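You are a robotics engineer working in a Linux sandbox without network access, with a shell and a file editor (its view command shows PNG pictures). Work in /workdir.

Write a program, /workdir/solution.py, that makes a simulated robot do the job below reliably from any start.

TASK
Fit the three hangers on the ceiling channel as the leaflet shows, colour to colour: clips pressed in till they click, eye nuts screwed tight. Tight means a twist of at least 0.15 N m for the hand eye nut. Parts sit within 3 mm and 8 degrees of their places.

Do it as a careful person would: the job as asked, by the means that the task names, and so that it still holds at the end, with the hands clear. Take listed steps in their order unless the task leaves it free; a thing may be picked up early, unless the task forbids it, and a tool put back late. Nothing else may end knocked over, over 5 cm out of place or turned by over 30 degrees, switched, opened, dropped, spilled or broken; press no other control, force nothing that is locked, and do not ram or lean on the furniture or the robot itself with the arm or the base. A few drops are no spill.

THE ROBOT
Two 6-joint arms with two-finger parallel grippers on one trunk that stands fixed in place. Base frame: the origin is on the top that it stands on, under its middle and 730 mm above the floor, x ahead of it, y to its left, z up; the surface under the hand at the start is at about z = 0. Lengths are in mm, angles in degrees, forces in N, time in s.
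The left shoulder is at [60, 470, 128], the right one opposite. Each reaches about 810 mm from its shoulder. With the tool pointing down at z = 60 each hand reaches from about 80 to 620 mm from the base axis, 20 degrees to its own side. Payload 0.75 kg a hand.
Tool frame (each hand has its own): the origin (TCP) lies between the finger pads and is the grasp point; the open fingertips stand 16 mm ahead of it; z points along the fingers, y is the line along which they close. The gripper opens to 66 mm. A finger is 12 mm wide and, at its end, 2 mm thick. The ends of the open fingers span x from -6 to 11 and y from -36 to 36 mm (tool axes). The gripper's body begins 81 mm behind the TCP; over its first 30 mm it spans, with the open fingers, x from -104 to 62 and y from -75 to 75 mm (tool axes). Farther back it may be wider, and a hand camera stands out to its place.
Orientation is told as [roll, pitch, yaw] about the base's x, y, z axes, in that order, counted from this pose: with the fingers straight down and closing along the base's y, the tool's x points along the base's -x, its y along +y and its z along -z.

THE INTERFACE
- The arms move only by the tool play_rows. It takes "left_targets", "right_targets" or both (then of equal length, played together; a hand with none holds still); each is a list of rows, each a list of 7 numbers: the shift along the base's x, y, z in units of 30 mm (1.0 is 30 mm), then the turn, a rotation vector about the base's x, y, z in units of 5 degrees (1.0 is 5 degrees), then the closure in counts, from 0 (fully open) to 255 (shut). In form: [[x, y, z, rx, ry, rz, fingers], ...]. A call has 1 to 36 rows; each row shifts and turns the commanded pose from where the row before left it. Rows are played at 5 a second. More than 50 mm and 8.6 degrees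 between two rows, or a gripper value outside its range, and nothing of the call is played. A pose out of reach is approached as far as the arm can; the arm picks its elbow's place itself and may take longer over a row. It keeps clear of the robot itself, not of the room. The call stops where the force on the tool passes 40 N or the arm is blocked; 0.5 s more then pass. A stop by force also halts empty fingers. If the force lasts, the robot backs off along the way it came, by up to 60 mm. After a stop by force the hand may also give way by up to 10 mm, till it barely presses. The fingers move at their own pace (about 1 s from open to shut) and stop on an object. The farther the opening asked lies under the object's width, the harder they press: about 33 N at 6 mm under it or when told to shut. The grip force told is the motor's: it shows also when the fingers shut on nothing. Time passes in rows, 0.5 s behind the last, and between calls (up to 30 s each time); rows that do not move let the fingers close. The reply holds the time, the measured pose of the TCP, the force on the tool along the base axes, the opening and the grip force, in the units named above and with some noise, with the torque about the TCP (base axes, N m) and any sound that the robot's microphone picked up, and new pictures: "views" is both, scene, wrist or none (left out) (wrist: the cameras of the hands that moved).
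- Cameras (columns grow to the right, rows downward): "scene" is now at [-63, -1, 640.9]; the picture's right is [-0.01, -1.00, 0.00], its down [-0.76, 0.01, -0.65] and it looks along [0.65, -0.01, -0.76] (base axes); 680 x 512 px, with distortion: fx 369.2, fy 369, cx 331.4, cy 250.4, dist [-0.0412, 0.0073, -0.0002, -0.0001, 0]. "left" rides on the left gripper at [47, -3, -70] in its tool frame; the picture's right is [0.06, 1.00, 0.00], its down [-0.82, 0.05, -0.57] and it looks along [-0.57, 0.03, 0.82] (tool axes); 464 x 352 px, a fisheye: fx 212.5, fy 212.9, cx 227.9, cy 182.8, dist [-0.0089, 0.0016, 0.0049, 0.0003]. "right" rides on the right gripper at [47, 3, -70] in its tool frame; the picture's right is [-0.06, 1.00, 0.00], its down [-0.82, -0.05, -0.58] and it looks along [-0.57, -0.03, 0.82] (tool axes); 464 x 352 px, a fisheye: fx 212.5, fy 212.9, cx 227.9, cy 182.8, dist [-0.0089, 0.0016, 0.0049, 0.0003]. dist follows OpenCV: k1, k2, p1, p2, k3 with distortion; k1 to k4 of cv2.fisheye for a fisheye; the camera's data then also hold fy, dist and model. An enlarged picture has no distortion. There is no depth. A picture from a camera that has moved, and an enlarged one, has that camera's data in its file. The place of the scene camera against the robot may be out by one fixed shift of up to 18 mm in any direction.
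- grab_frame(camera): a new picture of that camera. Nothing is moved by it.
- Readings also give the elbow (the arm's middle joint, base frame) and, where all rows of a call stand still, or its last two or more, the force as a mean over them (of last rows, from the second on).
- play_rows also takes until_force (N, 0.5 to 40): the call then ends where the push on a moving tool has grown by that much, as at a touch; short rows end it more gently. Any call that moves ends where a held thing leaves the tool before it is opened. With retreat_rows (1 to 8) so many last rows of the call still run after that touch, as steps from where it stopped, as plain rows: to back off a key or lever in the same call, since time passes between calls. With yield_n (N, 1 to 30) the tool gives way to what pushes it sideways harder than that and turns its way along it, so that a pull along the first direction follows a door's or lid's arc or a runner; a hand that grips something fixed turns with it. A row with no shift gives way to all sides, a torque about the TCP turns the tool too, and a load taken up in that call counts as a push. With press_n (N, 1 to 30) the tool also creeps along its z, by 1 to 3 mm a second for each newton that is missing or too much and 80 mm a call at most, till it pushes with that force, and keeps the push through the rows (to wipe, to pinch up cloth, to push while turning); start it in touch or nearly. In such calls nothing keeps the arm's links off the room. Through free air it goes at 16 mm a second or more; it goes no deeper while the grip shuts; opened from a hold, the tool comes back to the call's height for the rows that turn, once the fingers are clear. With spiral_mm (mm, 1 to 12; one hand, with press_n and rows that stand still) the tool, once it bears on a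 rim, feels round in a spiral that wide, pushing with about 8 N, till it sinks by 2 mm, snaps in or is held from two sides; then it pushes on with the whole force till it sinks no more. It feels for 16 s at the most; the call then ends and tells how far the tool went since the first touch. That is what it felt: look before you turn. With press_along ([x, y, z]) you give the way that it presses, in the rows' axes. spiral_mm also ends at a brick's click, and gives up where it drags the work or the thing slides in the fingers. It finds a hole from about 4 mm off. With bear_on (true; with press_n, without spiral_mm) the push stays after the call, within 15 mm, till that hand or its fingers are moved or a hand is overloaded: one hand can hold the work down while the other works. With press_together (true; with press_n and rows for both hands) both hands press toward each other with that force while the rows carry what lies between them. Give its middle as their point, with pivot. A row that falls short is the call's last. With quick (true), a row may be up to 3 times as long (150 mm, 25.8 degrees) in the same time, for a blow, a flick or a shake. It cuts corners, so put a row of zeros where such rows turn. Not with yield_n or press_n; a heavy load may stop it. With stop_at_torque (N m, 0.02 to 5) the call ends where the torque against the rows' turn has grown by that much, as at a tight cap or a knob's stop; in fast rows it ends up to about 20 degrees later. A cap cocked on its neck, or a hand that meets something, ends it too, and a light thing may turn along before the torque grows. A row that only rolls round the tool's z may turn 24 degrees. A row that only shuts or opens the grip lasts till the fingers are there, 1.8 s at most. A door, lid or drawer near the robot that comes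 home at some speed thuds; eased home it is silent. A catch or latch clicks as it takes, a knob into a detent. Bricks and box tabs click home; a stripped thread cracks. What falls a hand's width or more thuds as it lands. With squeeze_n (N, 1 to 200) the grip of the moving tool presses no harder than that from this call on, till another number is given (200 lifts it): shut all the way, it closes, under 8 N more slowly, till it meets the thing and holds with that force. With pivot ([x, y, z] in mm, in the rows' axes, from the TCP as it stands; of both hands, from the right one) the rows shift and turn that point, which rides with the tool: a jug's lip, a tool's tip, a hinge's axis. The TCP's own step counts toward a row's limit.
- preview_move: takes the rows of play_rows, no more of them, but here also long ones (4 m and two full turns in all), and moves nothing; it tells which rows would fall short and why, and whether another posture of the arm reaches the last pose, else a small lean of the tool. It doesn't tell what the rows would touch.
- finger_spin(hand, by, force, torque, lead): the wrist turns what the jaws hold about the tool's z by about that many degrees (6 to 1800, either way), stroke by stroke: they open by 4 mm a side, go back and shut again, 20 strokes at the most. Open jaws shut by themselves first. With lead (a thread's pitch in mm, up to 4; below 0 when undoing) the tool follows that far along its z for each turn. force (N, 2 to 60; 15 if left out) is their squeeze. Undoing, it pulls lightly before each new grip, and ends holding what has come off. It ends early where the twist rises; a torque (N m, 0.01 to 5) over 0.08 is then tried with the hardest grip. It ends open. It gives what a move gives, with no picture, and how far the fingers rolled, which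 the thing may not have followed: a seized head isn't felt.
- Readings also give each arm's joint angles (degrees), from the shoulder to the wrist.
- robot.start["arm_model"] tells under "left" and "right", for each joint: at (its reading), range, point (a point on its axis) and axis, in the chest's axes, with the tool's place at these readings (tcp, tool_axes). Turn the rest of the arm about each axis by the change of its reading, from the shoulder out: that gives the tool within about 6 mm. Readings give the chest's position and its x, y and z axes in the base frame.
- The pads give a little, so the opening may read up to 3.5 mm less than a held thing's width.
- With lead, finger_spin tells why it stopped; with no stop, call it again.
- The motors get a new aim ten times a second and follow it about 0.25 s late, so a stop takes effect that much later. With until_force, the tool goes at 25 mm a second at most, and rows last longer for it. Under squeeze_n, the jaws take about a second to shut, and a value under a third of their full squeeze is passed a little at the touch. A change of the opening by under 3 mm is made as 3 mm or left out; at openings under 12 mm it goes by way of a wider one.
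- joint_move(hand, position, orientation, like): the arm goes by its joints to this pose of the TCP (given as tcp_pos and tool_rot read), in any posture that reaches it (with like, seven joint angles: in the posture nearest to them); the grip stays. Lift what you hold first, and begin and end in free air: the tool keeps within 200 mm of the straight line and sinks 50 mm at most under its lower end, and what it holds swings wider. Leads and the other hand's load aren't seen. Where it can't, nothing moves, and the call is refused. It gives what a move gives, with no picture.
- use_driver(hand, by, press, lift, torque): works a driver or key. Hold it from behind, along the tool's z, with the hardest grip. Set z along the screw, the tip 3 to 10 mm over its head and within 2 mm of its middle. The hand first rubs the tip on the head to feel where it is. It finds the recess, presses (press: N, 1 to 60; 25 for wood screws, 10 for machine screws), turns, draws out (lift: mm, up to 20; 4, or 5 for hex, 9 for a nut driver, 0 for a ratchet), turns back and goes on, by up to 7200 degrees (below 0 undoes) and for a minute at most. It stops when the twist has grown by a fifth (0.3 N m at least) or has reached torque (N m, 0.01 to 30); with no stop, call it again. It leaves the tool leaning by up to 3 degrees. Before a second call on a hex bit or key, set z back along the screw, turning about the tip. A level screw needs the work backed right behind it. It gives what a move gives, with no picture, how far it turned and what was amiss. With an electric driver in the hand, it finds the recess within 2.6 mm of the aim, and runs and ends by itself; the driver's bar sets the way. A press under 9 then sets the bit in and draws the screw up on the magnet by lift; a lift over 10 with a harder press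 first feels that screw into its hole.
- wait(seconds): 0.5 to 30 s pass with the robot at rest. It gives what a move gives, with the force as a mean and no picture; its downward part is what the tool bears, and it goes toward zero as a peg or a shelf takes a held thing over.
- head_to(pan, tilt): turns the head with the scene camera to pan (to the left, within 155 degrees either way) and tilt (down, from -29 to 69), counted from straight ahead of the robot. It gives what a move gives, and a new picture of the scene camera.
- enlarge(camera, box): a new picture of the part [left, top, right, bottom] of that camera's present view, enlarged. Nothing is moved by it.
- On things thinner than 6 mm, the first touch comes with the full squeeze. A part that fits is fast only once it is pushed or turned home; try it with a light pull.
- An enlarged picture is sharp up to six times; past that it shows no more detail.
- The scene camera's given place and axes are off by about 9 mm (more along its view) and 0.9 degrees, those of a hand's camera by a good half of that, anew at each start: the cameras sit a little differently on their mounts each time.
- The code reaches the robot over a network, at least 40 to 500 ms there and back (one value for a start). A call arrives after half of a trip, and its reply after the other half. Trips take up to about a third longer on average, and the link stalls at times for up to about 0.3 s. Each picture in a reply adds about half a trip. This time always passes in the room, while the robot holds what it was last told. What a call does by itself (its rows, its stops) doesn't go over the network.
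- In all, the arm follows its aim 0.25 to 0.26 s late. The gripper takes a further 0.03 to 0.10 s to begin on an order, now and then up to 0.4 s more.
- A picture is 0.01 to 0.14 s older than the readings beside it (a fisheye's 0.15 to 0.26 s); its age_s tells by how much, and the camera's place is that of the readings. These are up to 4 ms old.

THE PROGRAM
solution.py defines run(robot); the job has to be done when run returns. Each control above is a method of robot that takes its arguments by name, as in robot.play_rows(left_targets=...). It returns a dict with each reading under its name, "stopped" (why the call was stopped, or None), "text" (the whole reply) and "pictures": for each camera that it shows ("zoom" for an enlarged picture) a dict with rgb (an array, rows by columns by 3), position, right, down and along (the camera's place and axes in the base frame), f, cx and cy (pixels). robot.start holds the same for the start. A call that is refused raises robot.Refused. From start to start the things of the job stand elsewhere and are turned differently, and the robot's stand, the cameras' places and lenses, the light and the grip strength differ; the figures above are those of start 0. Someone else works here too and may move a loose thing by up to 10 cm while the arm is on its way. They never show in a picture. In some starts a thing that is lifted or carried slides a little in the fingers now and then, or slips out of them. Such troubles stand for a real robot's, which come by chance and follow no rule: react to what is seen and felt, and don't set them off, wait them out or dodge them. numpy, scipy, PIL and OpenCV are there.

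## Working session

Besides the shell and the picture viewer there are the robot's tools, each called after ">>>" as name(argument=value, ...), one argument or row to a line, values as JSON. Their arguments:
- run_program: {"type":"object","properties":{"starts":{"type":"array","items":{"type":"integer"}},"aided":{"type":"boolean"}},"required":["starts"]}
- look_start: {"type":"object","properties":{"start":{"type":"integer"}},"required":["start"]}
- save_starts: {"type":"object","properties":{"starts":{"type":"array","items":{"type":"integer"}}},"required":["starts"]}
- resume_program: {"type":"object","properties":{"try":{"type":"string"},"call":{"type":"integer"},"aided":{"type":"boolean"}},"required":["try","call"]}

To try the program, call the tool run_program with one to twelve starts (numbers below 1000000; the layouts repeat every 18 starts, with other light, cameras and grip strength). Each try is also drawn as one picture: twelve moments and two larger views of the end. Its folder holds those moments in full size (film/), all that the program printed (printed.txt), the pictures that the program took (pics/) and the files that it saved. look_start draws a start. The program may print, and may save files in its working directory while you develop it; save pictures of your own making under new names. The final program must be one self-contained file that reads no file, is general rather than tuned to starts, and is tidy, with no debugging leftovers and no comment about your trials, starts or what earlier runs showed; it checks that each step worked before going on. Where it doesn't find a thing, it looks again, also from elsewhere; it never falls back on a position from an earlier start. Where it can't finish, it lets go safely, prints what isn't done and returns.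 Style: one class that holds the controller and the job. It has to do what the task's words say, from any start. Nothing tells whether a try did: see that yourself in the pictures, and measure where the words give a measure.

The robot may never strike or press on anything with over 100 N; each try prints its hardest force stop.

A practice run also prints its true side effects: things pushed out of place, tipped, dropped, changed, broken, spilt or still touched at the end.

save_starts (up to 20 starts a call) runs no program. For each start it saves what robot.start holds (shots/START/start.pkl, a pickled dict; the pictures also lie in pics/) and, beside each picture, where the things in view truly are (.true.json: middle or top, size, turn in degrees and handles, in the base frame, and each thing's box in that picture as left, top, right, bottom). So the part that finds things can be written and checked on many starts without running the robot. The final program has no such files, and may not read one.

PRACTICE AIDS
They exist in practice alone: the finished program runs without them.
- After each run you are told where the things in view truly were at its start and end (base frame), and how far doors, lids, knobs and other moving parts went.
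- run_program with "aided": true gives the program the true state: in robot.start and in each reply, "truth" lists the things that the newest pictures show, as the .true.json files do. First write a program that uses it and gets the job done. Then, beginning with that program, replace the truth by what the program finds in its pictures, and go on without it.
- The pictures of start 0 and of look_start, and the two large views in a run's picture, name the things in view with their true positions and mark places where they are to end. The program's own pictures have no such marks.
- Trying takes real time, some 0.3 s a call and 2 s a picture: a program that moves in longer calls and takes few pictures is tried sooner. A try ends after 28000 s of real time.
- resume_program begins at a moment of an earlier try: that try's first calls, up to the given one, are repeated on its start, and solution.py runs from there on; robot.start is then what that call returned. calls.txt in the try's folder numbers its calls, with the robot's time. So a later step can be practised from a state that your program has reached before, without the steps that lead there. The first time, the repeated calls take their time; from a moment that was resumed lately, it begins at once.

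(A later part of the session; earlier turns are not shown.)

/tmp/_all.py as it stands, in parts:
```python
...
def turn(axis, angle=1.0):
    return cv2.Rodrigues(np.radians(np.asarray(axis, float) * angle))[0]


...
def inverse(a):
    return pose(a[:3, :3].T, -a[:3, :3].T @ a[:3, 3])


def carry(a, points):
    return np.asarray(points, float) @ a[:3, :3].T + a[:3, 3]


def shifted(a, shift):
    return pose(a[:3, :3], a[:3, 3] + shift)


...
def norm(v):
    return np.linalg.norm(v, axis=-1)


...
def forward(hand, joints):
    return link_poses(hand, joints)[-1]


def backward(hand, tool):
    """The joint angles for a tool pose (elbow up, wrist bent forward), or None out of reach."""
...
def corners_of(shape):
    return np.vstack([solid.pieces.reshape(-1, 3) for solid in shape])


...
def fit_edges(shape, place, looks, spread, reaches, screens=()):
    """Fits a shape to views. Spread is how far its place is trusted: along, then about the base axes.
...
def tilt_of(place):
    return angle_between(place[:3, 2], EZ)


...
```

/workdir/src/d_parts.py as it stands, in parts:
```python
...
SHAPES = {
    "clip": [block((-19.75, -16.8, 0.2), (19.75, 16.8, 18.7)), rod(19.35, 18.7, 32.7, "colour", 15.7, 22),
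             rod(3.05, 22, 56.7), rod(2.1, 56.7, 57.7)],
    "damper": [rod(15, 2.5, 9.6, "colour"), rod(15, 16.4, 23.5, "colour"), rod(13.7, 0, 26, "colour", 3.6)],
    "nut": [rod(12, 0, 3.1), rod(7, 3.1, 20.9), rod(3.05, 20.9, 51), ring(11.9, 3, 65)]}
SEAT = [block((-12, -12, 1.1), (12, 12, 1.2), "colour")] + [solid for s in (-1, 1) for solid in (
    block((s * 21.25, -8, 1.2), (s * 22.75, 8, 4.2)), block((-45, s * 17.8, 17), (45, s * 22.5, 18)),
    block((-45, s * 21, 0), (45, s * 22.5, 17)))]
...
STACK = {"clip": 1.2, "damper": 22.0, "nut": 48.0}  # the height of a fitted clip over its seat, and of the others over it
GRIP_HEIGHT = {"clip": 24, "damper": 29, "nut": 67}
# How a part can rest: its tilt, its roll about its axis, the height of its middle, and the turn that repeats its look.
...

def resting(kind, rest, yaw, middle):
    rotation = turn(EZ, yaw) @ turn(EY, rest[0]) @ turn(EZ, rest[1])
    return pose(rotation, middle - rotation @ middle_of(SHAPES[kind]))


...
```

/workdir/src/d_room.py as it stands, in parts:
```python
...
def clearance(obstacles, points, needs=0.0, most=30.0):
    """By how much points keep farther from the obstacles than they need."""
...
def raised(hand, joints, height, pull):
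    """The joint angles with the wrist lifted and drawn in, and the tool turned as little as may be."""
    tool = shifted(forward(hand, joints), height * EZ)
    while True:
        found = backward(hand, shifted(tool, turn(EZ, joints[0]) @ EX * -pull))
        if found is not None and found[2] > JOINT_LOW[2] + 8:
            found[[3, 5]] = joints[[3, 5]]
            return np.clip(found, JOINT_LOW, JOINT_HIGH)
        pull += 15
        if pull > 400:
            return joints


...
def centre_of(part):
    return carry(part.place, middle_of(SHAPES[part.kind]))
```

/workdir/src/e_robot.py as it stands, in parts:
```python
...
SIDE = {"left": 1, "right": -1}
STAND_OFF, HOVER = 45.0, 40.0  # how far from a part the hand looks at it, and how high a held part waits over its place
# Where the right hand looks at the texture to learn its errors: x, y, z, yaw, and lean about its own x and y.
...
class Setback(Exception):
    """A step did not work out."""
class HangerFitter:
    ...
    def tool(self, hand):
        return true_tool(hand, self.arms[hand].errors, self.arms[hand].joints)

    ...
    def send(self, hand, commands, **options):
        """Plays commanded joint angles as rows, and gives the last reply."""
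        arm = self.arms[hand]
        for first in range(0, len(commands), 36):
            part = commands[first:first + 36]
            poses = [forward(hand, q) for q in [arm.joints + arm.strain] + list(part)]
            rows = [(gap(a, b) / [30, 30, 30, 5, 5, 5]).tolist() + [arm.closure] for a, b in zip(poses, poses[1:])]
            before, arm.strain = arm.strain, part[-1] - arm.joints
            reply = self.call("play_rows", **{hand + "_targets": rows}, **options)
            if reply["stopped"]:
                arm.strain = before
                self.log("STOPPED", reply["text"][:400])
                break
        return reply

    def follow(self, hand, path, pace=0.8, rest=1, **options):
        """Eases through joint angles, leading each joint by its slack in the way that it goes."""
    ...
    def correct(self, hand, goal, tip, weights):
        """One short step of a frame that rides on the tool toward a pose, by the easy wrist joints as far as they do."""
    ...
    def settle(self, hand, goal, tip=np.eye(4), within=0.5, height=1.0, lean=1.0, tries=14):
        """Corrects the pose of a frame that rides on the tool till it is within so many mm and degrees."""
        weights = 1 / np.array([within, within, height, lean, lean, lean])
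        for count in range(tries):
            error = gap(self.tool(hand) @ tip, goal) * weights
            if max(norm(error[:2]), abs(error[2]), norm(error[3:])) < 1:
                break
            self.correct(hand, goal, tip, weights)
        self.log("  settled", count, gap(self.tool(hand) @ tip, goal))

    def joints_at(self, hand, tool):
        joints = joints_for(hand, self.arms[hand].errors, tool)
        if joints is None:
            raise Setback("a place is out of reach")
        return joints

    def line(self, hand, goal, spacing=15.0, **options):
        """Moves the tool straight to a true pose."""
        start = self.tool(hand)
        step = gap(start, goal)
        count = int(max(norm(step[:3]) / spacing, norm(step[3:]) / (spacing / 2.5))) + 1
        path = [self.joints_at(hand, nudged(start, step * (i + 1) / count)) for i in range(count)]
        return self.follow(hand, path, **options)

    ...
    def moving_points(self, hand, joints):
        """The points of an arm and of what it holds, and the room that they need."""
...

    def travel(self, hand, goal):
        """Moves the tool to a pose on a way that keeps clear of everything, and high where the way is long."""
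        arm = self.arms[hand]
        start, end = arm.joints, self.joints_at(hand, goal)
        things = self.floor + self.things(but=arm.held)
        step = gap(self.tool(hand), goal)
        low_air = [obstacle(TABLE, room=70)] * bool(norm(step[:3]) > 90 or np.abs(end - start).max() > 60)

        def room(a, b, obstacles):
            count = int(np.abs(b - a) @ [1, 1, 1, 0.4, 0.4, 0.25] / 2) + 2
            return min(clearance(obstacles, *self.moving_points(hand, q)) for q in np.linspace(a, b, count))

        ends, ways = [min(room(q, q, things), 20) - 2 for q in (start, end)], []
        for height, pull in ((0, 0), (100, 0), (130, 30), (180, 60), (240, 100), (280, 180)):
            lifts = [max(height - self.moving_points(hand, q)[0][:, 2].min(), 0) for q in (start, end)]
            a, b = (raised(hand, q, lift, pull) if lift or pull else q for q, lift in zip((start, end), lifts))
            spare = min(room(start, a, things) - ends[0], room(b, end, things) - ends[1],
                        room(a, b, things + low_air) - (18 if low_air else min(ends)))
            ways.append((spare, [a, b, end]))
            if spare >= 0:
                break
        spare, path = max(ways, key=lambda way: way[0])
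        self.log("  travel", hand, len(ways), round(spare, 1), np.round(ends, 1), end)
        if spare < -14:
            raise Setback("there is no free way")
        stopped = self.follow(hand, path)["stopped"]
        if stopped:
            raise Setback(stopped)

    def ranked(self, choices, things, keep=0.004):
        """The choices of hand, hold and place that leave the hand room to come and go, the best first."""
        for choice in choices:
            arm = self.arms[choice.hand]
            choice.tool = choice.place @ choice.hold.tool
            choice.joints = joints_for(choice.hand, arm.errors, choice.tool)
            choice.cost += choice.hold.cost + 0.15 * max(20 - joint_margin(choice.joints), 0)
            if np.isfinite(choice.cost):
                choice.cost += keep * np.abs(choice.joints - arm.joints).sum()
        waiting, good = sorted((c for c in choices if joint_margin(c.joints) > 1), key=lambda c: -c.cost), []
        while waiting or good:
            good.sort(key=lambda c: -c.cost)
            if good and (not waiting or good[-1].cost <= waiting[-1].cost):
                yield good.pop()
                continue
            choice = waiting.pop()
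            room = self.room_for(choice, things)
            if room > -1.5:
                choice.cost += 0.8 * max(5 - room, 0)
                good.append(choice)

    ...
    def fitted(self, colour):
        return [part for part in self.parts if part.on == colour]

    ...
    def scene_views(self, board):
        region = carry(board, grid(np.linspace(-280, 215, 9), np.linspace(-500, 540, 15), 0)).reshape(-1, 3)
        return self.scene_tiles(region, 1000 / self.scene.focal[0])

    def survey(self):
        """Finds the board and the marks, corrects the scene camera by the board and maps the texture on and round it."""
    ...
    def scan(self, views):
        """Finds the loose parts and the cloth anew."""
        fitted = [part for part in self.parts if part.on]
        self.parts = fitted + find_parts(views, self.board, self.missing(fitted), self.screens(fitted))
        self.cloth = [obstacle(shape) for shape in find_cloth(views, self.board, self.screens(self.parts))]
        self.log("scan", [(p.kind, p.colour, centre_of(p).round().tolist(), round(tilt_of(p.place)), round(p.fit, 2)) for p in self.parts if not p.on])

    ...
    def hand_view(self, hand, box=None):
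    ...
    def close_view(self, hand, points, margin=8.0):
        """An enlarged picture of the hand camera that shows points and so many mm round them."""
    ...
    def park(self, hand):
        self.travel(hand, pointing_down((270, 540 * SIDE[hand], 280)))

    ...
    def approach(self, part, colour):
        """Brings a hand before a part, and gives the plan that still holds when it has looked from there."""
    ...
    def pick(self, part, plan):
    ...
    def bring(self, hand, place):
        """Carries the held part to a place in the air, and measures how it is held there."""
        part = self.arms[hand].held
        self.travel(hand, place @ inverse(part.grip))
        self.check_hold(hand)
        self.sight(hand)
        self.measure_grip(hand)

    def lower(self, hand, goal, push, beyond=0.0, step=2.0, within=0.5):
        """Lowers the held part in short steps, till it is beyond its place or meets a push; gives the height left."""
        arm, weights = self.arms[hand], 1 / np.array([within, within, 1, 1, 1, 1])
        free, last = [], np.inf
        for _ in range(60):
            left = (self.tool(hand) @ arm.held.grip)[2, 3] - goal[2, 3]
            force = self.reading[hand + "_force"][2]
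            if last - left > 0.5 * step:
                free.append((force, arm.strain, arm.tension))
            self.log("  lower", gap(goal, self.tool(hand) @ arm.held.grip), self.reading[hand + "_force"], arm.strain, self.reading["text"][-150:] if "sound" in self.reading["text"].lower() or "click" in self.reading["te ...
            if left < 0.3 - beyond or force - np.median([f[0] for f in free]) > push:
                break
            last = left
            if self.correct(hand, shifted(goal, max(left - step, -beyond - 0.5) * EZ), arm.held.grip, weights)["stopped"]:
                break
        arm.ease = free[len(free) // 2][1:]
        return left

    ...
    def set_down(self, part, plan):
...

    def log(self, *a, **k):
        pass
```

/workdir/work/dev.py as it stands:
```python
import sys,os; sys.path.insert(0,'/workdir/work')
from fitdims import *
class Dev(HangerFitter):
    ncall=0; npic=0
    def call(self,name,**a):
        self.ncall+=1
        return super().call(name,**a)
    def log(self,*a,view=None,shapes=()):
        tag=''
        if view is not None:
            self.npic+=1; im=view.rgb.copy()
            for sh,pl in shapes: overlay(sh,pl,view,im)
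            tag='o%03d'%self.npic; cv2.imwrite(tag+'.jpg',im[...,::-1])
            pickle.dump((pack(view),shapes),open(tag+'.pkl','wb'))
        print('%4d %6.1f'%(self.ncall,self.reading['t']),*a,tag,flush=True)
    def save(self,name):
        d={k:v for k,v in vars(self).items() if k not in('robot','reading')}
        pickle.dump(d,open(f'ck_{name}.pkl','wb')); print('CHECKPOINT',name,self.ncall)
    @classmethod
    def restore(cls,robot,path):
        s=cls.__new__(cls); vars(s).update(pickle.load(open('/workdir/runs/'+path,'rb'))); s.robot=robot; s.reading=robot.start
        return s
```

View /workdir/runs/013_start0/film.png

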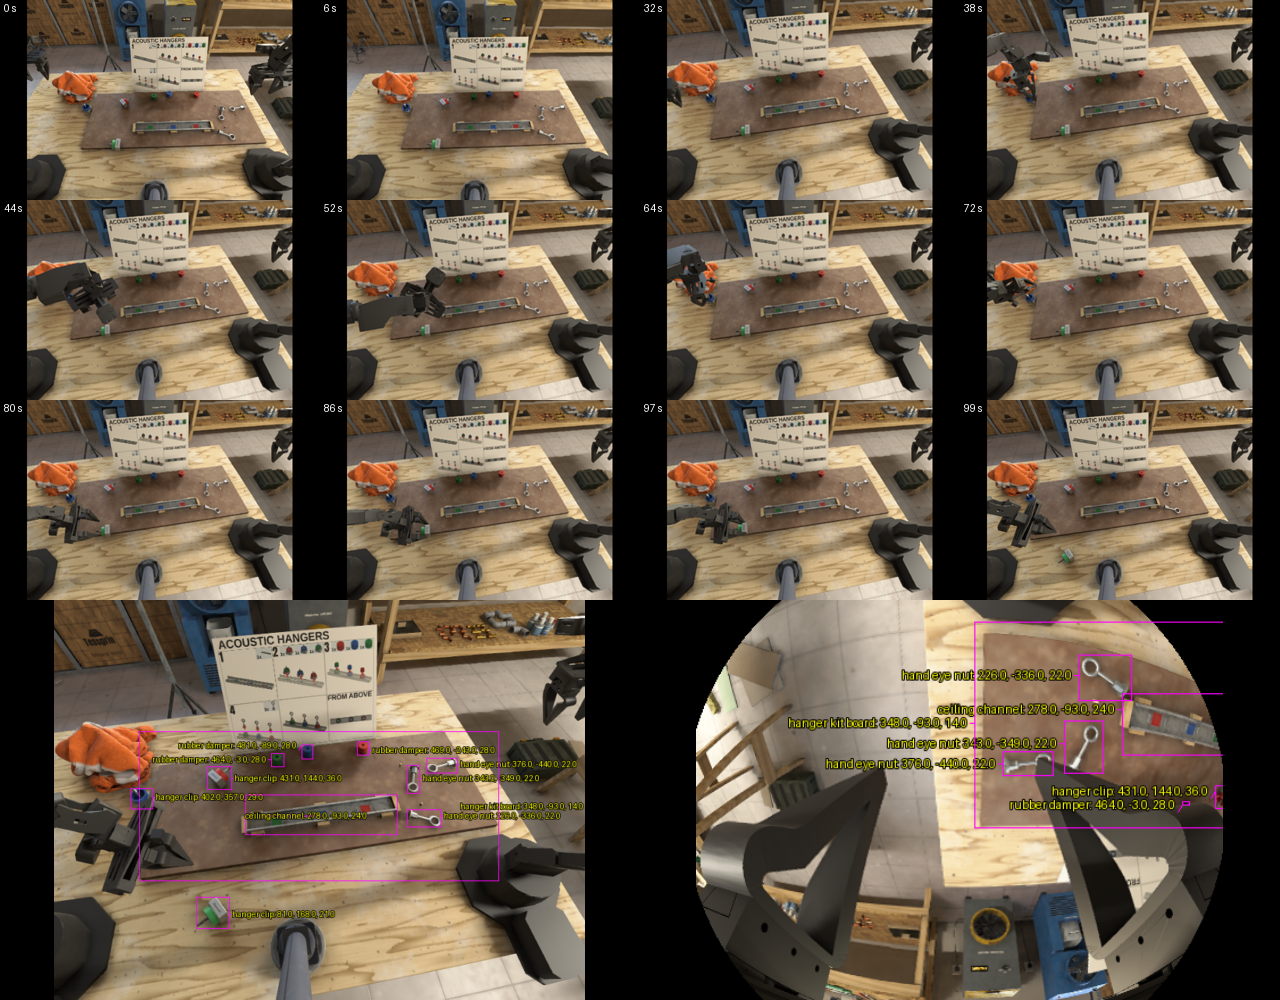

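View /workdir/runs/013_start0/o001.jpg

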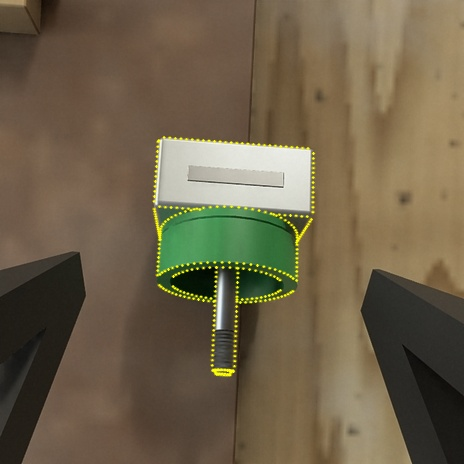

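```bash
cd /workdir; python3 - <<'E'
s=open('src/e_robot.py').read()
a=s.index('    def travel('); b=s.index('    def ranked(')
s=s[:a]+'''    def travel(self, hand, goal):
        """Moves the tool to a pose on the lowest way that keeps well clear of everything."""
        arm = self.arms[hand]
        start, end = arm.joints, self.joints_at(hand, goal)
        things = self.floor + self.things(but=arm.held)
        far = norm(gap(self.tool(hand), goal)[:3]) > 90 or np.abs(end - start).max() > 60

        def between(a, b, spacing):
            return np.linspace(a, b, int(np.abs(b - a) @ [1, 1, 1, 0.4, 0.4, 0.25] / spacing) + 2)

        def room(*path):
            return min(clearance(things, *self.moving_points(hand, q))
                       for a, b in zip(path, path[1:]) for q in between(a, b, 2.5))

        middle = between(start, end, 10)
        lows = np.array([self.moving_points(hand, q)[0][:, 2].min() for q in middle])
        ends, ways = [min(room(q, q), 20) - 2 for q in (start, end)], []
        for height, pull in ((0, 0), (68, 0), (92, 0), (125, 20), (170, 60), (230, 100), (280, 180))[far * (2 - bool(arm.held)):]:
            lifts = np.maximum(np.linspace(lows[0], lows[-1], len(lows)), height) - lows
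            path = [raised(hand, q, lift, pull) for q, lift in zip(middle, lifts)]
            spare = min(room(start, path[0]) - ends[0], room(path[-1], end) - ends[1], room(*path) - (18 if far else min(ends)))
            ways.append((spare, path + [end]))
            if spare >= 0:
                break
        spare, path = max(ways, key=lambda way: way[0])
        self.log("  travel", hand, len(ways), round(spare, 1), np.round(ends, 1), end)
        if spare < -14:
            raise Setback("there is no free way")
        stopped = self.follow(hand, path)["stopped"]
        if stopped:
            raise Setback(stopped)

'''+s[b:]
s=s.replace('''            before, arm.strain = arm.strain, part[-1] - arm.joints
''','''            arm.strain = part[-1] - arm.joints
''').replace('''                arm.strain = before
                self.log("STOPPED", reply["text"][:400])
''','''                arm.strain = np.zeros(6)
                self.log("STOPPED", reply["stopped"], reply[hand + "_force"], reply[hand + "_moment"])
''')
s=s.replace('''            self.correct(hand, goal, tip, weights)
        self.log''','''            self.log("     ", error / weights, self.arms[hand].strain, self.arms[hand].tension)
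            self.correct(hand, goal, tip, weights)
        self.log''')
s=s.replace('''    def log(self, *a, **k):''','''    # ------------------------------------------------------------ the job

    def find(self, kind, colour):
        """The loose part that is to go on the hanger of a colour next."""
        loose = [part for part in self.parts if part.kind == kind and part.colour in (colour, None) and not part.on]
        if not loose:
            raise Setback(f"no {kind} for the {colour} hanger is to be seen")
        return min(loose, key=lambda part: tilt_of(part.place) // 45 * 1000 + norm(centre_of(part) - self.seats[colour][:3, 3]))

    def recover(self):
        """Lets go of what is held, draws back and looks at everything again."""
        hand = self.working
        if hand:
            self.arms[hand].held = None
            self.park(hand)
        self.scan(self.scene_views(self.board))

    def fit(self, kind, colour):
        for _ in range(10):
            try:
                part = self.find(kind, colour)
                plan = self.approach(part, colour)
                self.pick(part, plan)
                if plan.final:
                    return part, plan
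                self.set_down(part, plan)
            except Setback as setback:
                print(f"{colour} {kind}: {setback}; looking again")
                self.recover()
        raise Setback(f"the {colour} {kind} could not be fitted")

    def log(self, *a, **k):''')
open('src/e_robot.py','w').write(s)
s=open('src/d_room.py').read()
s=s.replace('''    tool = shifted(forward(hand, joints), height * EZ)
    while True:
        found = backward(hand, shifted(tool, turn(EZ, joints[0]) @ EX * -pull))
        if found is not None and found[2] > JOINT_LOW[2] + 8:
            found[[3, 5]] = joints[[3, 5]]
            return np.clip(found, JOINT_LOW, JOINT_HIGH)
        pull += 15
        if pull > 400:
            return joints
''','''    tool = shifted(forward(hand, joints), height * EZ)
    for drawn in range(pull, 400, 10):
        found = backward(hand, shifted(tool, turn(EZ, joints[0]) @ EX * -drawn))
        if found is not None and found[2] > min(JOINT_LOW[2] + 8, joints[2] - 0.1):
            if np.abs(found - joints)[[3, 5]].max() > 25:
                found[3:] = joints[3:]
            return np.clip(found, JOINT_LOW, JOINT_HIGH)
    return joints
''')
open('src/d_room.py','w').write(s)
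s=open('work/dev.py').read()
s=s.replace("        print('%4d %6.1f'%(self.ncall,self.reading['t']),*a,tag,flush=True)","        print('%4d %6.1f'%(self.ncall,self.reading['t']),' '.join(str(x) for x in a).replace('np.float64',''),tag,flush=True,file=self.out)")
s=s.replace("    ncall=0; npic=0\n","    ncall=0; npic=0; out=open('log.txt','a')\n")
open('work/dev.py','w').write(s)
E
cat > solution.py <<'E'
import sys; sys.path.insert(0,'/workdir/work')
from dev import *
def run(robot):
    s=Dev(robot)
    for h in HANDS: s.park(h)
    s.survey()
    part,s.plan_=s.fit('clip','green')
    s.save('held')
E
```

```text
(no output)
```

>>> run_program(
  starts=[0],
)

```text
start 0: the program ran to its end; ended at 137 s after 62 calls; force stops 0; side effects: hg clip green is still touched; picture: runs/014_start0/film.png
truly, at the start (base frame, mm): rubber damper middle [464.0, -3.0, 28.0], turned -147.0 degrees; rubber damper middle [481.0, -89.0, 28.0], turned 97.0 degrees; rubber damper middle [469.0, -243.0, 28.0], turned 107.0 degrees; hanger clip middle [192.0, 176.0, 36.0], turned 179.0 degrees; hand eye nut middle [226.0, -336.0, 22.0], turned -23.0 degrees; hanger clip middle [402.0, 357.0, 29.0], turned -5.0 degrees; hand eye nut middle [376.0, -440.0, 22.0], turned -175.0 degrees; hanger clip middle [431.0, 144.0, 36.0], turned 39.0 degrees; hand eye nut middle [343.0, -349.0, 22.0], turned -113.0 degrees; orange work t-shirt middle [542.0, 449.0, 44.0], its own corners (two of the hem, then the upper outer ends) [[550.0, 355.0, 4.0], [523.0, 459.0, 2.0], [671.0, 368.0, 12.0], [483.0, 380.0, 1.0]], the middle of its top edge [574.0, 559.0, 4.0], 12% lying open; ceiling channel middle [278.0, -93.0, 24.0], turned -90.0 degrees; hanger kit board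 middle [348.0, -93.0, 14.0], turned -90.0 degrees
truly, at the end (base frame, mm): rubber damper middle [464.0, -3.0, 28.0], turned -147.0 degrees; rubber damper middle [481.0, -89.0, 28.0], turned 97.0 degrees; rubber damper middle [469.0, -243.0, 28.0], turned 107.0 degrees; hanger clip middle [223.0, 152.0, 82.0], turned 59.0 degrees; hand eye nut middle [226.0, -336.0, 22.0], turned -23.0 degrees; hanger clip middle [402.0, 357.0, 29.0], turned -5.0 degrees; hand eye nut middle [376.0, -440.0, 22.0], turned -175.0 degrees; hanger clip middle [431.0, 144.0, 36.0], turned 39.0 degrees; hand eye nut middle [343.0, -349.0, 22.0], turned -113.0 degrees; ceiling channel middle [278.0, -93.0, 24.0], turned -90.0 degrees; hanger kit board middle [348.0, -93.0, 14.0], turned -90.0 degrees; orange work t-shirt middle [542.0, 449.0, 44.0], its own corners (two of the hem, then the upper outer ends) [[550.0, 355.0, 4.0], [523.0, 459.0, 2.0], [671.0, 368.0, 12.0], [483.0, 380.0, 1.0]], the middle of its top edge [574.0, 559.0, 4.0], 12% lying open
CHECKPOINT held 62
```

```bash
cd /workdir/runs/014_start0; tail -n +19 log.txt | cut -c1-260; cat > /workdir/work/ov.py <<'E'
import sys,glob,cv2,numpy as np
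d=sys.argv[1]; fs=[f'/workdir/runs/{d}/o{int(i):03d}.jpg' for i in sys.argv[2:]] or sorted(glob.glob(f'/workdir/runs/{d}/o*.jpg'))
ims=[]
for f in fs:
    im=cv2.imread(f); n=464 if len(fs)<=6 else 380 if len(fs)<=12 else 260
    im=cv2.resize(im,(n,n),interpolation=cv2.INTER_AREA); cv2.putText(im,f[-7:-4],(4,16),0,.55,(0,0,255),2); ims.append(im)
c=min(len(ims),3 if len(ims)<=6 else 4 if len(ims)<=12 else 6)
while len(ims)%c: ims.append(0*ims[0])
cv2.imwrite('/workdir/work/a.png',np.vstack([np.hstack(ims[i:i+c]) for i in range(0,len(ims),c)]))
E
python3 /workdir/work/ov.py 014_start0
```

```text
  24   75.4   travel left 1 2.0 [18. 14.] [-49.29 -14.39 145.59 -50.55  30.73 -95.86] 
  26   81.5 sight left [ 0.32  0.99 -1.2  -0.04 -0.1   0.11] [ 0.26  0.23 -0.55 -0.07 -0.05  0.05] 
  27   81.5 inspect clip [-0.53  0.45 -0.03] tilt 81.6 fit 0.61 edges 0.63 o001
  27   81.5 plan clip green stage 1 left 6.8 2.9 [ -57.4    -4.46  141.1   -41.26   23.06 -108.72] [ -83.51    5.38  146.    102.     39.13 -140.66] [206.63 161.62  14.8 ] 
  29   86.4       [ 2.98 -1.58  2.31 -0.36 -1.02  0.6 ] [-0.1   0.69  0.33 -4.51 -2.12  4.39] [-0.28  0.5  -0.35  0.12 -0.06 -0.2 ] 
  30   87.4   settled 1 [ 0.24 -0.46  1.9  -0.14 -0.24  0.06] 
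  31   89.1       [ 0.46 -2.3  -2.6  -0.42  0.29 -0.14] [ 0.26  0.89  0.29 -7.25 -1.94  7.61] [-0.28  0.5  -0.35 -0.12 -0.06  0.2 ] 
  32   90.3       [-1.21 -0.44  0.73 -0.22  0.29 -0.54] [ 0.38  0.75  0.52 -7.87 -1.75  8.46] [-0.17  0.5  -0.11 -0.12 -0.06  0.2 ] 
  33   91.4       [ 0.63  1.61 -0.37  0.37 -0.08  0.06] [ 0.43  0.47  0.66 -6.77 -1.8   7.43] [-0.11  0.21  0.02 -0.12  0.06  0.2 ] 
  34   92.4       [-0.74  0.57  0.13 -0.01  0.45  0.06] [ 0.55  0.39  0.64 -6.67 -1.57  6.95] [ 0.01  0.13  0.01  0.12 -0.01 -0.2 ] 
  35   93.3       [-0.73  0.27  0.23 -0.11  0.46  0.06] [ 0.55  0.33  0.64 -6.85 -1.3   6.84] [ 0.01  0.08  0.01  0.12  0.05 -0.2 ] 
  36   94.1       [ 0.88  0.02  0.44 -0.14 -0.24 -0.15] [ 0.49  0.28  0.62 -6.77 -1.57  6.73] [-0.05  0.03 -0.01 -0.12  0.06 -0.16] 
  37   95.0       [-0.54  0.58  0.03  0.07  0.01 -0.49] [ 0.5   0.27  0.63 -6.31 -1.52  7.3 ] [-0.04  0.02 -0.01  0.1  -0.06  0.16] 
  38   95.8   settled 6 [ 0.68  0.32  0.23 -0.12  0.29  0.56] 
  39   97.3 closed 38.9 32.1 [ 0.37  0.5   0.03 -0.01  0.37  0.71] 
  40   99.3   travel left 1 12.0 [18 18] [ -83.47   -3.09  144.28   89.32   38.12 -124.44] 
  43  106.9 grip [ 0.99  0.13  0.12 -0.35  0.53 -0.38] [ 1.01  0.14  0.13 -0.36  0.59 -0.41] 0.89 0.87 o002
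  44  109.8   lower [-0.35  1.1   7.98  0.41  0.15  0.2 ] [0.9, 0.1, 0.4] [ 0.07  0.93 -0.55  0.44 -0.34 -0.79]  
  45  110.8   lower [ 0.63 -0.27  6.    0.12 -0.26  0.21] [-0.7, -0.2, 0.8] [ 0.24  0.74 -0.67  0.19 -0.66 -0.53]  
  46  111.9   lower [-0.37  0.54  4.45  0.2   0.29  0.49] [0.0, 1.5, -1.0] [ 0.31  0.47 -0.74  0.11 -0.91  0.05]  
  47  113.0   lower [-0.73 -0.53  1.83  0.46  0.22 -0.1 ] [-0.7, 1.3, 0.9] [ 0.26  0.78 -0.8   0.29 -0.41 -0.62]  
  48  114.0   lower [-0.53 -1.86  1.75  0.03  0.04 -0.01] [-2.2, 3.5, 4.5] [ 0.42  1.05 -0.77  0.13 -0.36 -0.62]  
  51  118.8 plan clip green stage 0 left 1.1 1.3 [-62.89  10.27 114.92   0.13  55.05 -28.64] [-64.19  34.65  74.64   0.08  70.86 -61.34] [266.17  27.13  16.2 ] 
  52  119.8   travel left 2 2.0 [11.1 16.7] [-62.9    5.86 111.05   0.13  63.31 -28.63] 
  54  126.4 sight left [-0.03  0.58 -0.14  0.18  0.04  0.03] [ 0.03  0.35 -0.08  0.13  0.02  0.03] 
  55  126.4 inspect clip [1.57 1.16 1.7 ] tilt 0.4 fit 0.78 edges 0.93 o003
  55  126.4 plan clip green stage 0 left 1.8 0.4 [-62.49   9.84 115.15  -0.11  54.81 -28.33] [-64.19  34.63  74.63   0.08  70.83 -61.34] [266.17  27.13  16.2 ] 
  57  130.3       [-1.58 -0.56 -0.23  0.08  0.26 -0.09] [ 0.49  0.82 -0.19 -0.76  0.01  0.76] [ 0.28  0.5   0.35 -0.12 -0.06  0.2 ] 
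  58  131.2   settled 1 [-0.36 -1.32 -0.13 -0.14 -0.08 -0.19] 
  59  132.8       [ 1.01 -0.24 -3.52  0.31 -0.12  0.21] [-0.09  1.1  -0.47 -0.67 -0.02  0.64] [-0.28  0.5   0.35  0.12 -0.06 -0.2 ] 
  60  133.7   settled 1 [ 0.6   0.04  0.61  0.11 -0.24  0.21] 
  61  135.1 closed 38.9 33.3 [ 0.4  -0.06  0.71  0.08 -0.1   0.31] 
```

View /workdir/work/a.png

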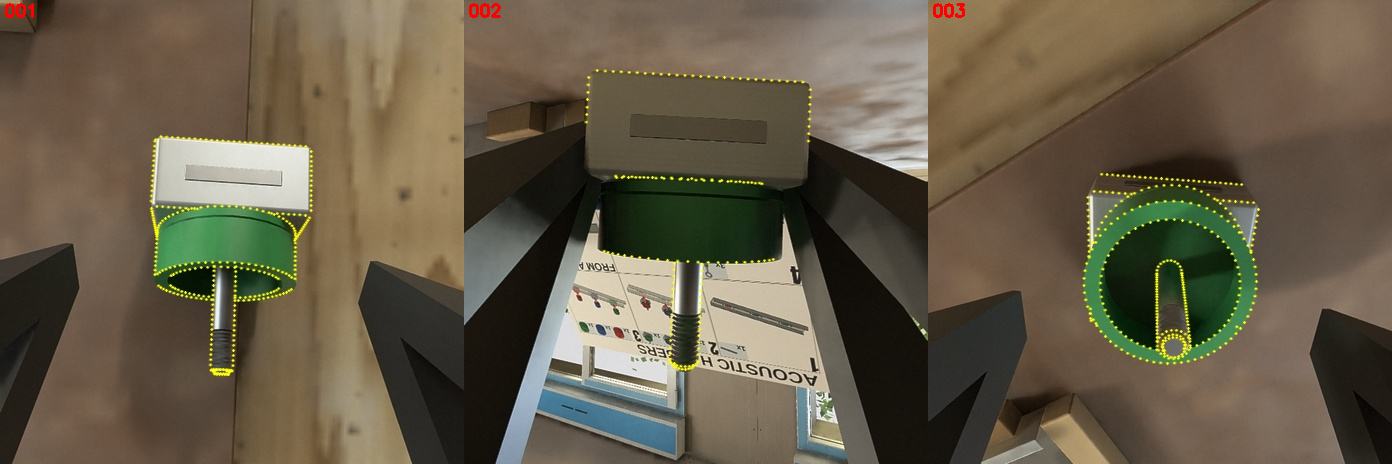

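```bash
cd /workdir; python3 - <<'E'
s=open('src/e_robot.py').read()
s=s.replace('''    # ------------------------------------------------------------ the job
''','''    # ------------------------------------------------------------ fitting

    def aim(self, hand, goal, colour):
        """Measures the held part and its place from beside it, and sets it just over that place; gives the place."""
        part, below = self.arms[hand].held, self.fitted(colour)
        entry, aside = ENTRY[part.kind] * EZ, -ASIDE * (goal @ inverse(part.grip))[:3, 0]
        self.bring(hand, shifted(goal, entry + 22 * EZ + aside))
        if below:
            shape, place = hanger_shape(len(below)), below[0].place
        else:
            shape, place = SEAT, self.seats[colour]
        view = self.close_view(hand, carry(place, corners_of(shape[:1] if not below else shape)), 8 if below else 16)
        held = [(SHAPES[part.kind], self.tool(hand) @ part.grip)]
        found, share = fit_edges(shape, place, [view], np.array([3, 3, 1.5, 0.3, 0.3, 1]), (3, 2, 1.2, 0.8, 0.5), held)
        self.log("aim", gap(place, found), round(share, 2), view=view, shapes=[(shape, found)])
        goal = found @ inverse(place) @ goal
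        for height in (14, 6):
            self.line(hand, shifted(goal, entry + height * EZ) @ inverse(part.grip), pace=0.4)
        self.settle(hand, shifted(goal, entry + 4 * EZ), part.grip, 0.5, 1.5, 0.6)
        return goal

    # ------------------------------------------------------------ the job
''')
s=s.replace("STAND_OFF, HOVER = 45.0, 40.0","ASIDE = 30.0\nSTAND_OFF, HOVER = 45.0, 40.0")
s=s.replace('''self.reading["text"][-150:] if "sound" in self.reading["text"].lower() or "click" in self.reading["text"].lower() else "")''','''{k: v for k, v in self.reading.items() if not k.startswith(("left", "right", "chest", "head", "t", "pic", "stop"))} or "")''')
open('src/e_robot.py','w').write(s)
s=open('src/d_parts.py').read()
s=s.replace('''GRIP_HEIGHT =''','''ENTRY = {"clip": 17.0, "damper": 35.7, "nut": 9.7}  # how high over its place a part first meets the hanger
GRIP_HEIGHT =''')
s=s.replace('''def resting(''','''def hanger_shape(count):
    """A clip, with its damper if count is 2."""
    damper = [rod(s.radius, s.low + STACK["damper"], s.high + STACK["damper"], s.paint, s.bore) for s in SHAPES["damper"]]
    return SHAPES["clip"] + damper * (count > 1)


def resting(''')
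open('src/d_parts.py','w').write(s)
E
cat > solution.py <<'E'
import sys; sys.path.insert(0,'/workdir/work')
from dev import *
def run(robot):
    s=Dev.restore(robot,'014_start0/ck_held.pkl'); p=s.plan_; h=p.hand
    goal=s.aim(h,p.goal,'green')
    s.goal_=goal; s.save('aimed')
    left=s.lower(h,goal,28,beyond=2)
    s.log(s.reading['text'])
    s.log('end',view=s.hand_view(h,(110,60,350,300)))
E
```

```text
(no output)
```

>>> resume_program(
  try="014_start0",
  call=62,
)

```text
start 0: the program ran to its end; ended at 172 s after 38 calls; force stops 0; side effects: hg clip green is still touched; picture: runs/015_start0/film.png
truly, at the start (base frame, mm): rubber damper middle [464.0, -3.0, 28.0], turned -147.0 degrees; rubber damper middle [481.0, -89.0, 28.0], turned 97.0 degrees; rubber damper middle [469.0, -243.0, 28.0], turned 107.0 degrees; hanger clip middle [192.0, 176.0, 36.0], turned 179.0 degrees; hand eye nut middle [226.0, -336.0, 22.0], turned -23.0 degrees; hanger clip middle [402.0, 357.0, 29.0], turned -5.0 degrees; hand eye nut middle [376.0, -440.0, 22.0], turned -175.0 degrees; hanger clip middle [431.0, 144.0, 36.0], turned 39.0 degrees; hand eye nut middle [343.0, -349.0, 22.0], turned -113.0 degrees; orange work t-shirt middle [542.0, 449.0, 44.0], its own corners (two of the hem, then the upper outer ends) [[550.0, 355.0, 4.0], [523.0, 459.0, 2.0], [671.0, 368.0, 12.0], [483.0, 380.0, 1.0]], the middle of its top edge [574.0, 559.0, 4.0], 12% lying open; ceiling channel middle [278.0, -93.0, 24.0], turned -90.0 degrees; hanger kit board middle [348.0, -93.0, 14.0], turned -90.0 degrees
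truly, at the end (base frame, mm): rubber damper middle [464.0, -3.0, 28.0], turned -147.0 degrees; rubber damper middle [481.0, -89.0, 28.0], turned 97.0 degrees; rubber damper middle [469.0, -243.0, 28.0], turned 107.0 degrees; hanger clip middle [278.0, 16.0, 46.0], turned 90.0 degrees; hand eye nut middle [227.0, -336.0, 22.0], turned -23.0 degrees; hanger clip middle [402.0, 357.0, 29.0], turned -5.0 degrees; hand eye nut middle [376.0, -440.0, 22.0], turned -175.0 degrees; hanger clip middle [431.0, 144.0, 36.0], turned 39.0 degrees; hand eye nut middle [343.0, -350.0, 22.0], turned -113.0 degrees; ceiling channel middle [278.0, -94.0, 24.0], turned -90.0 degrees; hanger kit board middle [348.0, -93.0, 14.0], turned -90.0 degrees; hanger leaflet middle [620.0, -93.0, 133.0], turned -90.0 degrees
CHECKPOINT aimed 72
```

```bash
cd /workdir/runs/015_start0; cut -c1-260 log.txt; python3 /workdir/work/ov.py 015_start0
```

```text
  62  137.2   travel left 1 2.9 [18 18] [-61.26  35.32  65.8    0.08  78.96 -58.41] 
  64  140.6 sight left [ 0.06 -0.61  0.02  0.1   0.   -0.03] [ 0.05 -0.54  0.03  0.09  0.   -0.03] 
  65  140.6 grip [ 0.34  0.5   0.21 -0.42  0.12  0.23] [ 0.34  0.48  0.21 -0.39  0.13  0.28] 0.82 0.82 o004
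  66  140.6 aim [0.11 0.82 1.4  0.02 0.05 0.01] 0.86 o005
  68  145.1       [-0.4  -0.85 -2.11 -0.08  0.08 -0.32] [ 0.62 -1.42  0.08 -1.12 -0.47  1.01] [ 0.28 -0.32  0.35 -0.12 -0.06  0.2 ] 
  69  145.9       [-0.81  0.21 -0.71  0.33  0.27 -0.12] [ 0.49 -0.31 -0.46 -1.3   0.05  1.19] [ 0.15  0.4   0.17 -0.1  -0.06  0.2 ] 
  70  146.8       [ 0.77 -0.35  0.49  0.32 -0.13  0.07] [ 0.39 -0.48 -0.83 -1.12  0.39  1.03] [ 0.05  0.23  0.09 -0.12  0.05  0.2 ] 
  71  147.7       [-0.45 -0.62  0.69  0.23  0.17  0.27] [ 0.37 -0.63 -0.85 -1.06  0.2   0.41] [ 0.02  0.08  0.06  0.12 -0.05 -0.16] 
  72  148.5   settled 4 [-0.16 -0.07  0.59  0.32  0.17  0.08] 
  72  148.5   lower [ 0.16  0.07 20.41 -0.32 -0.17 -0.08] [1.1, -2.4, -0.8] [ 0.39 -0.67 -0.87 -1.43  0.2   0.37]  
  73  149.4   lower [-0.85 -0.54 20.51 -0.52  0.13  0.13] [0.8, -0.4, 0.5] [ 0.34  0.04 -0.9  -1.08  0.13  0.42]  
  74  150.2   lower [ 0.29  1.35 18.6   0.08 -0.08 -0.07] [-1.0, 3.6, -1.1] [ 0.34  0.14 -0.9  -1.1  -0.16  0.67]  
  75  151.1   lower [-0.45  0.29 16.08  0.18  0.32  0.03] [-0.6, 2.7, -0.6] [ 0.34 -0.13 -0.54 -1.26 -0.69  0.55]  
  76  152.0   lower [ 0.89 -2.47 16.29 -0.52 -0.07  0.02] [0.8, -1.6, 0.2] [ 0.36 -0.35  0.19 -0.98 -0.58  0.62]  
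  77  152.8   lower [-0.37  0.55 12.79 -0.12  0.13  0.03] [0.1, -2.3, -0.3] [ 0.33 -0.4  -0.2  -0.87 -0.03  0.54]  
  78  153.7   lower [-0.33  0.45 12.69 -0.12  0.03  0.03] [-1.0, 0.7, -0.3] [ 0.38  0.11 -0.41 -1.   -0.33  0.71]  
  79  154.5   lower [-0.11 -0.14 10.88 -0.12  0.03  0.03] [-1.0, 1.2, -0.5] [ 0.37  0.2  -0.42 -0.91 -0.4   0.65]  
  80  155.4   lower [ 0.1  -0.77  9.27 -0.22  0.03  0.03] [-0.3, 0.3, 0.7] [ 0.35  0.26 -0.52 -0.8  -0.2   0.59]  
  81  156.2   lower [ 0.34 -0.13  6.66  0.08  0.12  0.03] [-0.2, 0.8, -0.3] [ 0.31  0.16 -0.49 -0.78 -0.03  0.57]  
  82  157.1   lower [ 0.49 -0.32  6.26  0.08  0.02  0.03] [1.3, 0.0, 0.1] [ 0.36 -0.12  0.19 -1.13 -0.54  0.81]  
  83  158.0   lower [-0.47  0.5   2.86 -0.02  0.12  0.03] [0.4, -2.0, -0.5] [ 0.35 -0.19 -0.09 -1.08 -0.24  0.78]  
  84  158.8   lower [-0.08 -0.07  1.46 -0.22 -0.07  0.03] [-0.7, 0.1, 1.4] [ 0.37  0.37 -0.51 -0.92  0.01  0.75]  
  85  159.7   lower [ 0.02  0.03  1.36 -0.22 -0.07  0.03] [-1.1, 2.1, 4.7] [ 0.34  0.7  -0.62 -0.89 -0.07  0.7 ]  
  86  160.5   lower [ 0.13 -0.41  1.36 -0.32 -0.07  0.03] [-2.0, 2.1, 7.5] [ 0.33  1.01 -0.62 -0.93 -0.12  0.73]  
  87  161.4   lower [ 0.13 -0.47  1.26 -0.22 -0.07  0.03] [-2.4, 5.2, 10.9] [ 0.36  1.25 -0.52 -0.96 -0.2   0.77]  
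  88  162.2   lower [ 0.3  -0.72  1.04  0.08  0.02 -0.07] [-1.9, 5.7, 12.8] [ 0.38  1.26 -0.02 -0.95 -0.65  0.66]  
  89  163.1   lower [ 0.3  -0.72  1.04  0.08  0.02 -0.07] [-2.1, 2.9, 13.7] [ 0.36  1.01  0.46 -0.92 -1.1   0.38]  
  90  163.9   lower [ 0.39 -0.91  1.05 -0.12 -0.17  0.03] [-0.8, 3.7, 16.4] [ 0.39  1.06  0.63 -1.   -1.1   0.44]  
  91  164.8   lower [ 0.47 -0.99  0.86 -0.53 -0.37  0.03] [-1.0, 2.3, 17.1] [ 0.36  1.3   0.45 -0.9  -0.7   0.69]  
  92  165.6   lower [ 0.06 -0.56  0.06 -0.43 -0.37 -0.07] [-2.1, 4.4, 16.6] [ 0.39  1.65  0.13 -0.99 -0.34  0.67] {'heard': 'snap'} 
  93  166.5   lower [ 0.06 -0.56  0.06 -0.43 -0.37 -0.07] [-2.9, 3.5, 17.9] [ 0.37  1.98  0.11 -0.83 -0.34  0.34]  
  94  167.3   lower [ 0.1  -0.62  0.06 -0.33 -0.47  0.03] [-3.3, 5.5, 20.1] [ 0.42  2.26  0.18 -0.94 -0.41  0.42]  
  95  168.2   lower [ 0.2  -0.67  0.06 -0.23 -0.47  0.03] [-2.2, 5.2, 21.0] [ 0.39  2.5   0.29 -0.95 -0.46  0.68]  
  96  169.1   lower [ 0.2  -0.59 -0.05 -0.03 -0.48  0.03] [-3.5, 5.5, 22.2] [ 0.41  2.7   0.4  -1.05 -0.63  0.74]  
  97  169.9   lower [ 0.2  -0.69 -0.05 -0.03 -0.48  0.03] [-3.4, 5.1, 24.5] [ 0.38  2.91  0.38 -1.05 -0.62  0.69]  
  98  170.8   lower [ 0.2  -0.69 -0.05 -0.03 -0.48  0.03] [-3.2, 7.0, 25.9] [ 0.36  3.24  0.34 -1.02 -0.55  0.67]  
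  99  171.6   lower [ 0.16 -0.7  -0.15  0.18 -0.38  0.03] [-3.6, 8.0, 28.3] [ 0.36  3.39  0.62 -1.02 -0.82  0.68]  
  99  171.6 t: 171.6
left_tcp_pos: [278.9, 17.6, 43.2]
left_tool_rot: [-0.1, -0.5, -2.6]
left_force: [-3.6, 8.0, 28.3]
left_moment: [0.11, 0.07, 0.01]
left_grip_width: 38.9
left_grasp_force: 32.7
left_joint angles: [64.3, 34.3, 0.0, 75.0, -0.3, 70.4, 61.7]
left_elbow: [155.1, 272.9, 342.0]
right_tcp_pos: [269.7, -540.0, 281.0]
right_tool_rot: [0.3, -0.4, 0.1]
right_force: [-0.8, -0.5, 0.1]
right_moment: [0.02, -0.01, 0.01]
right_grip_width: 66.1
right_grasp_force: 0.1
right_joint angles: [-18.9, -25.3, 0.0, 104.5, 0.4, 100.5, -19.0]
right_elbow: [-9.9, -445.9, 425.0]
left joints allow a turn about the tool's z of: [230.0, -110.0]
chest position: [-0.1, -0.0, 127.9]
chest axes: [[1.0, 0.0, 0.0003], [0.0, 1.0, 0.0], [-0.0003, 0.0, 1.0]]
head pan, tilt: [-8.0, 56.0] 
 100  171.6 end o006
```

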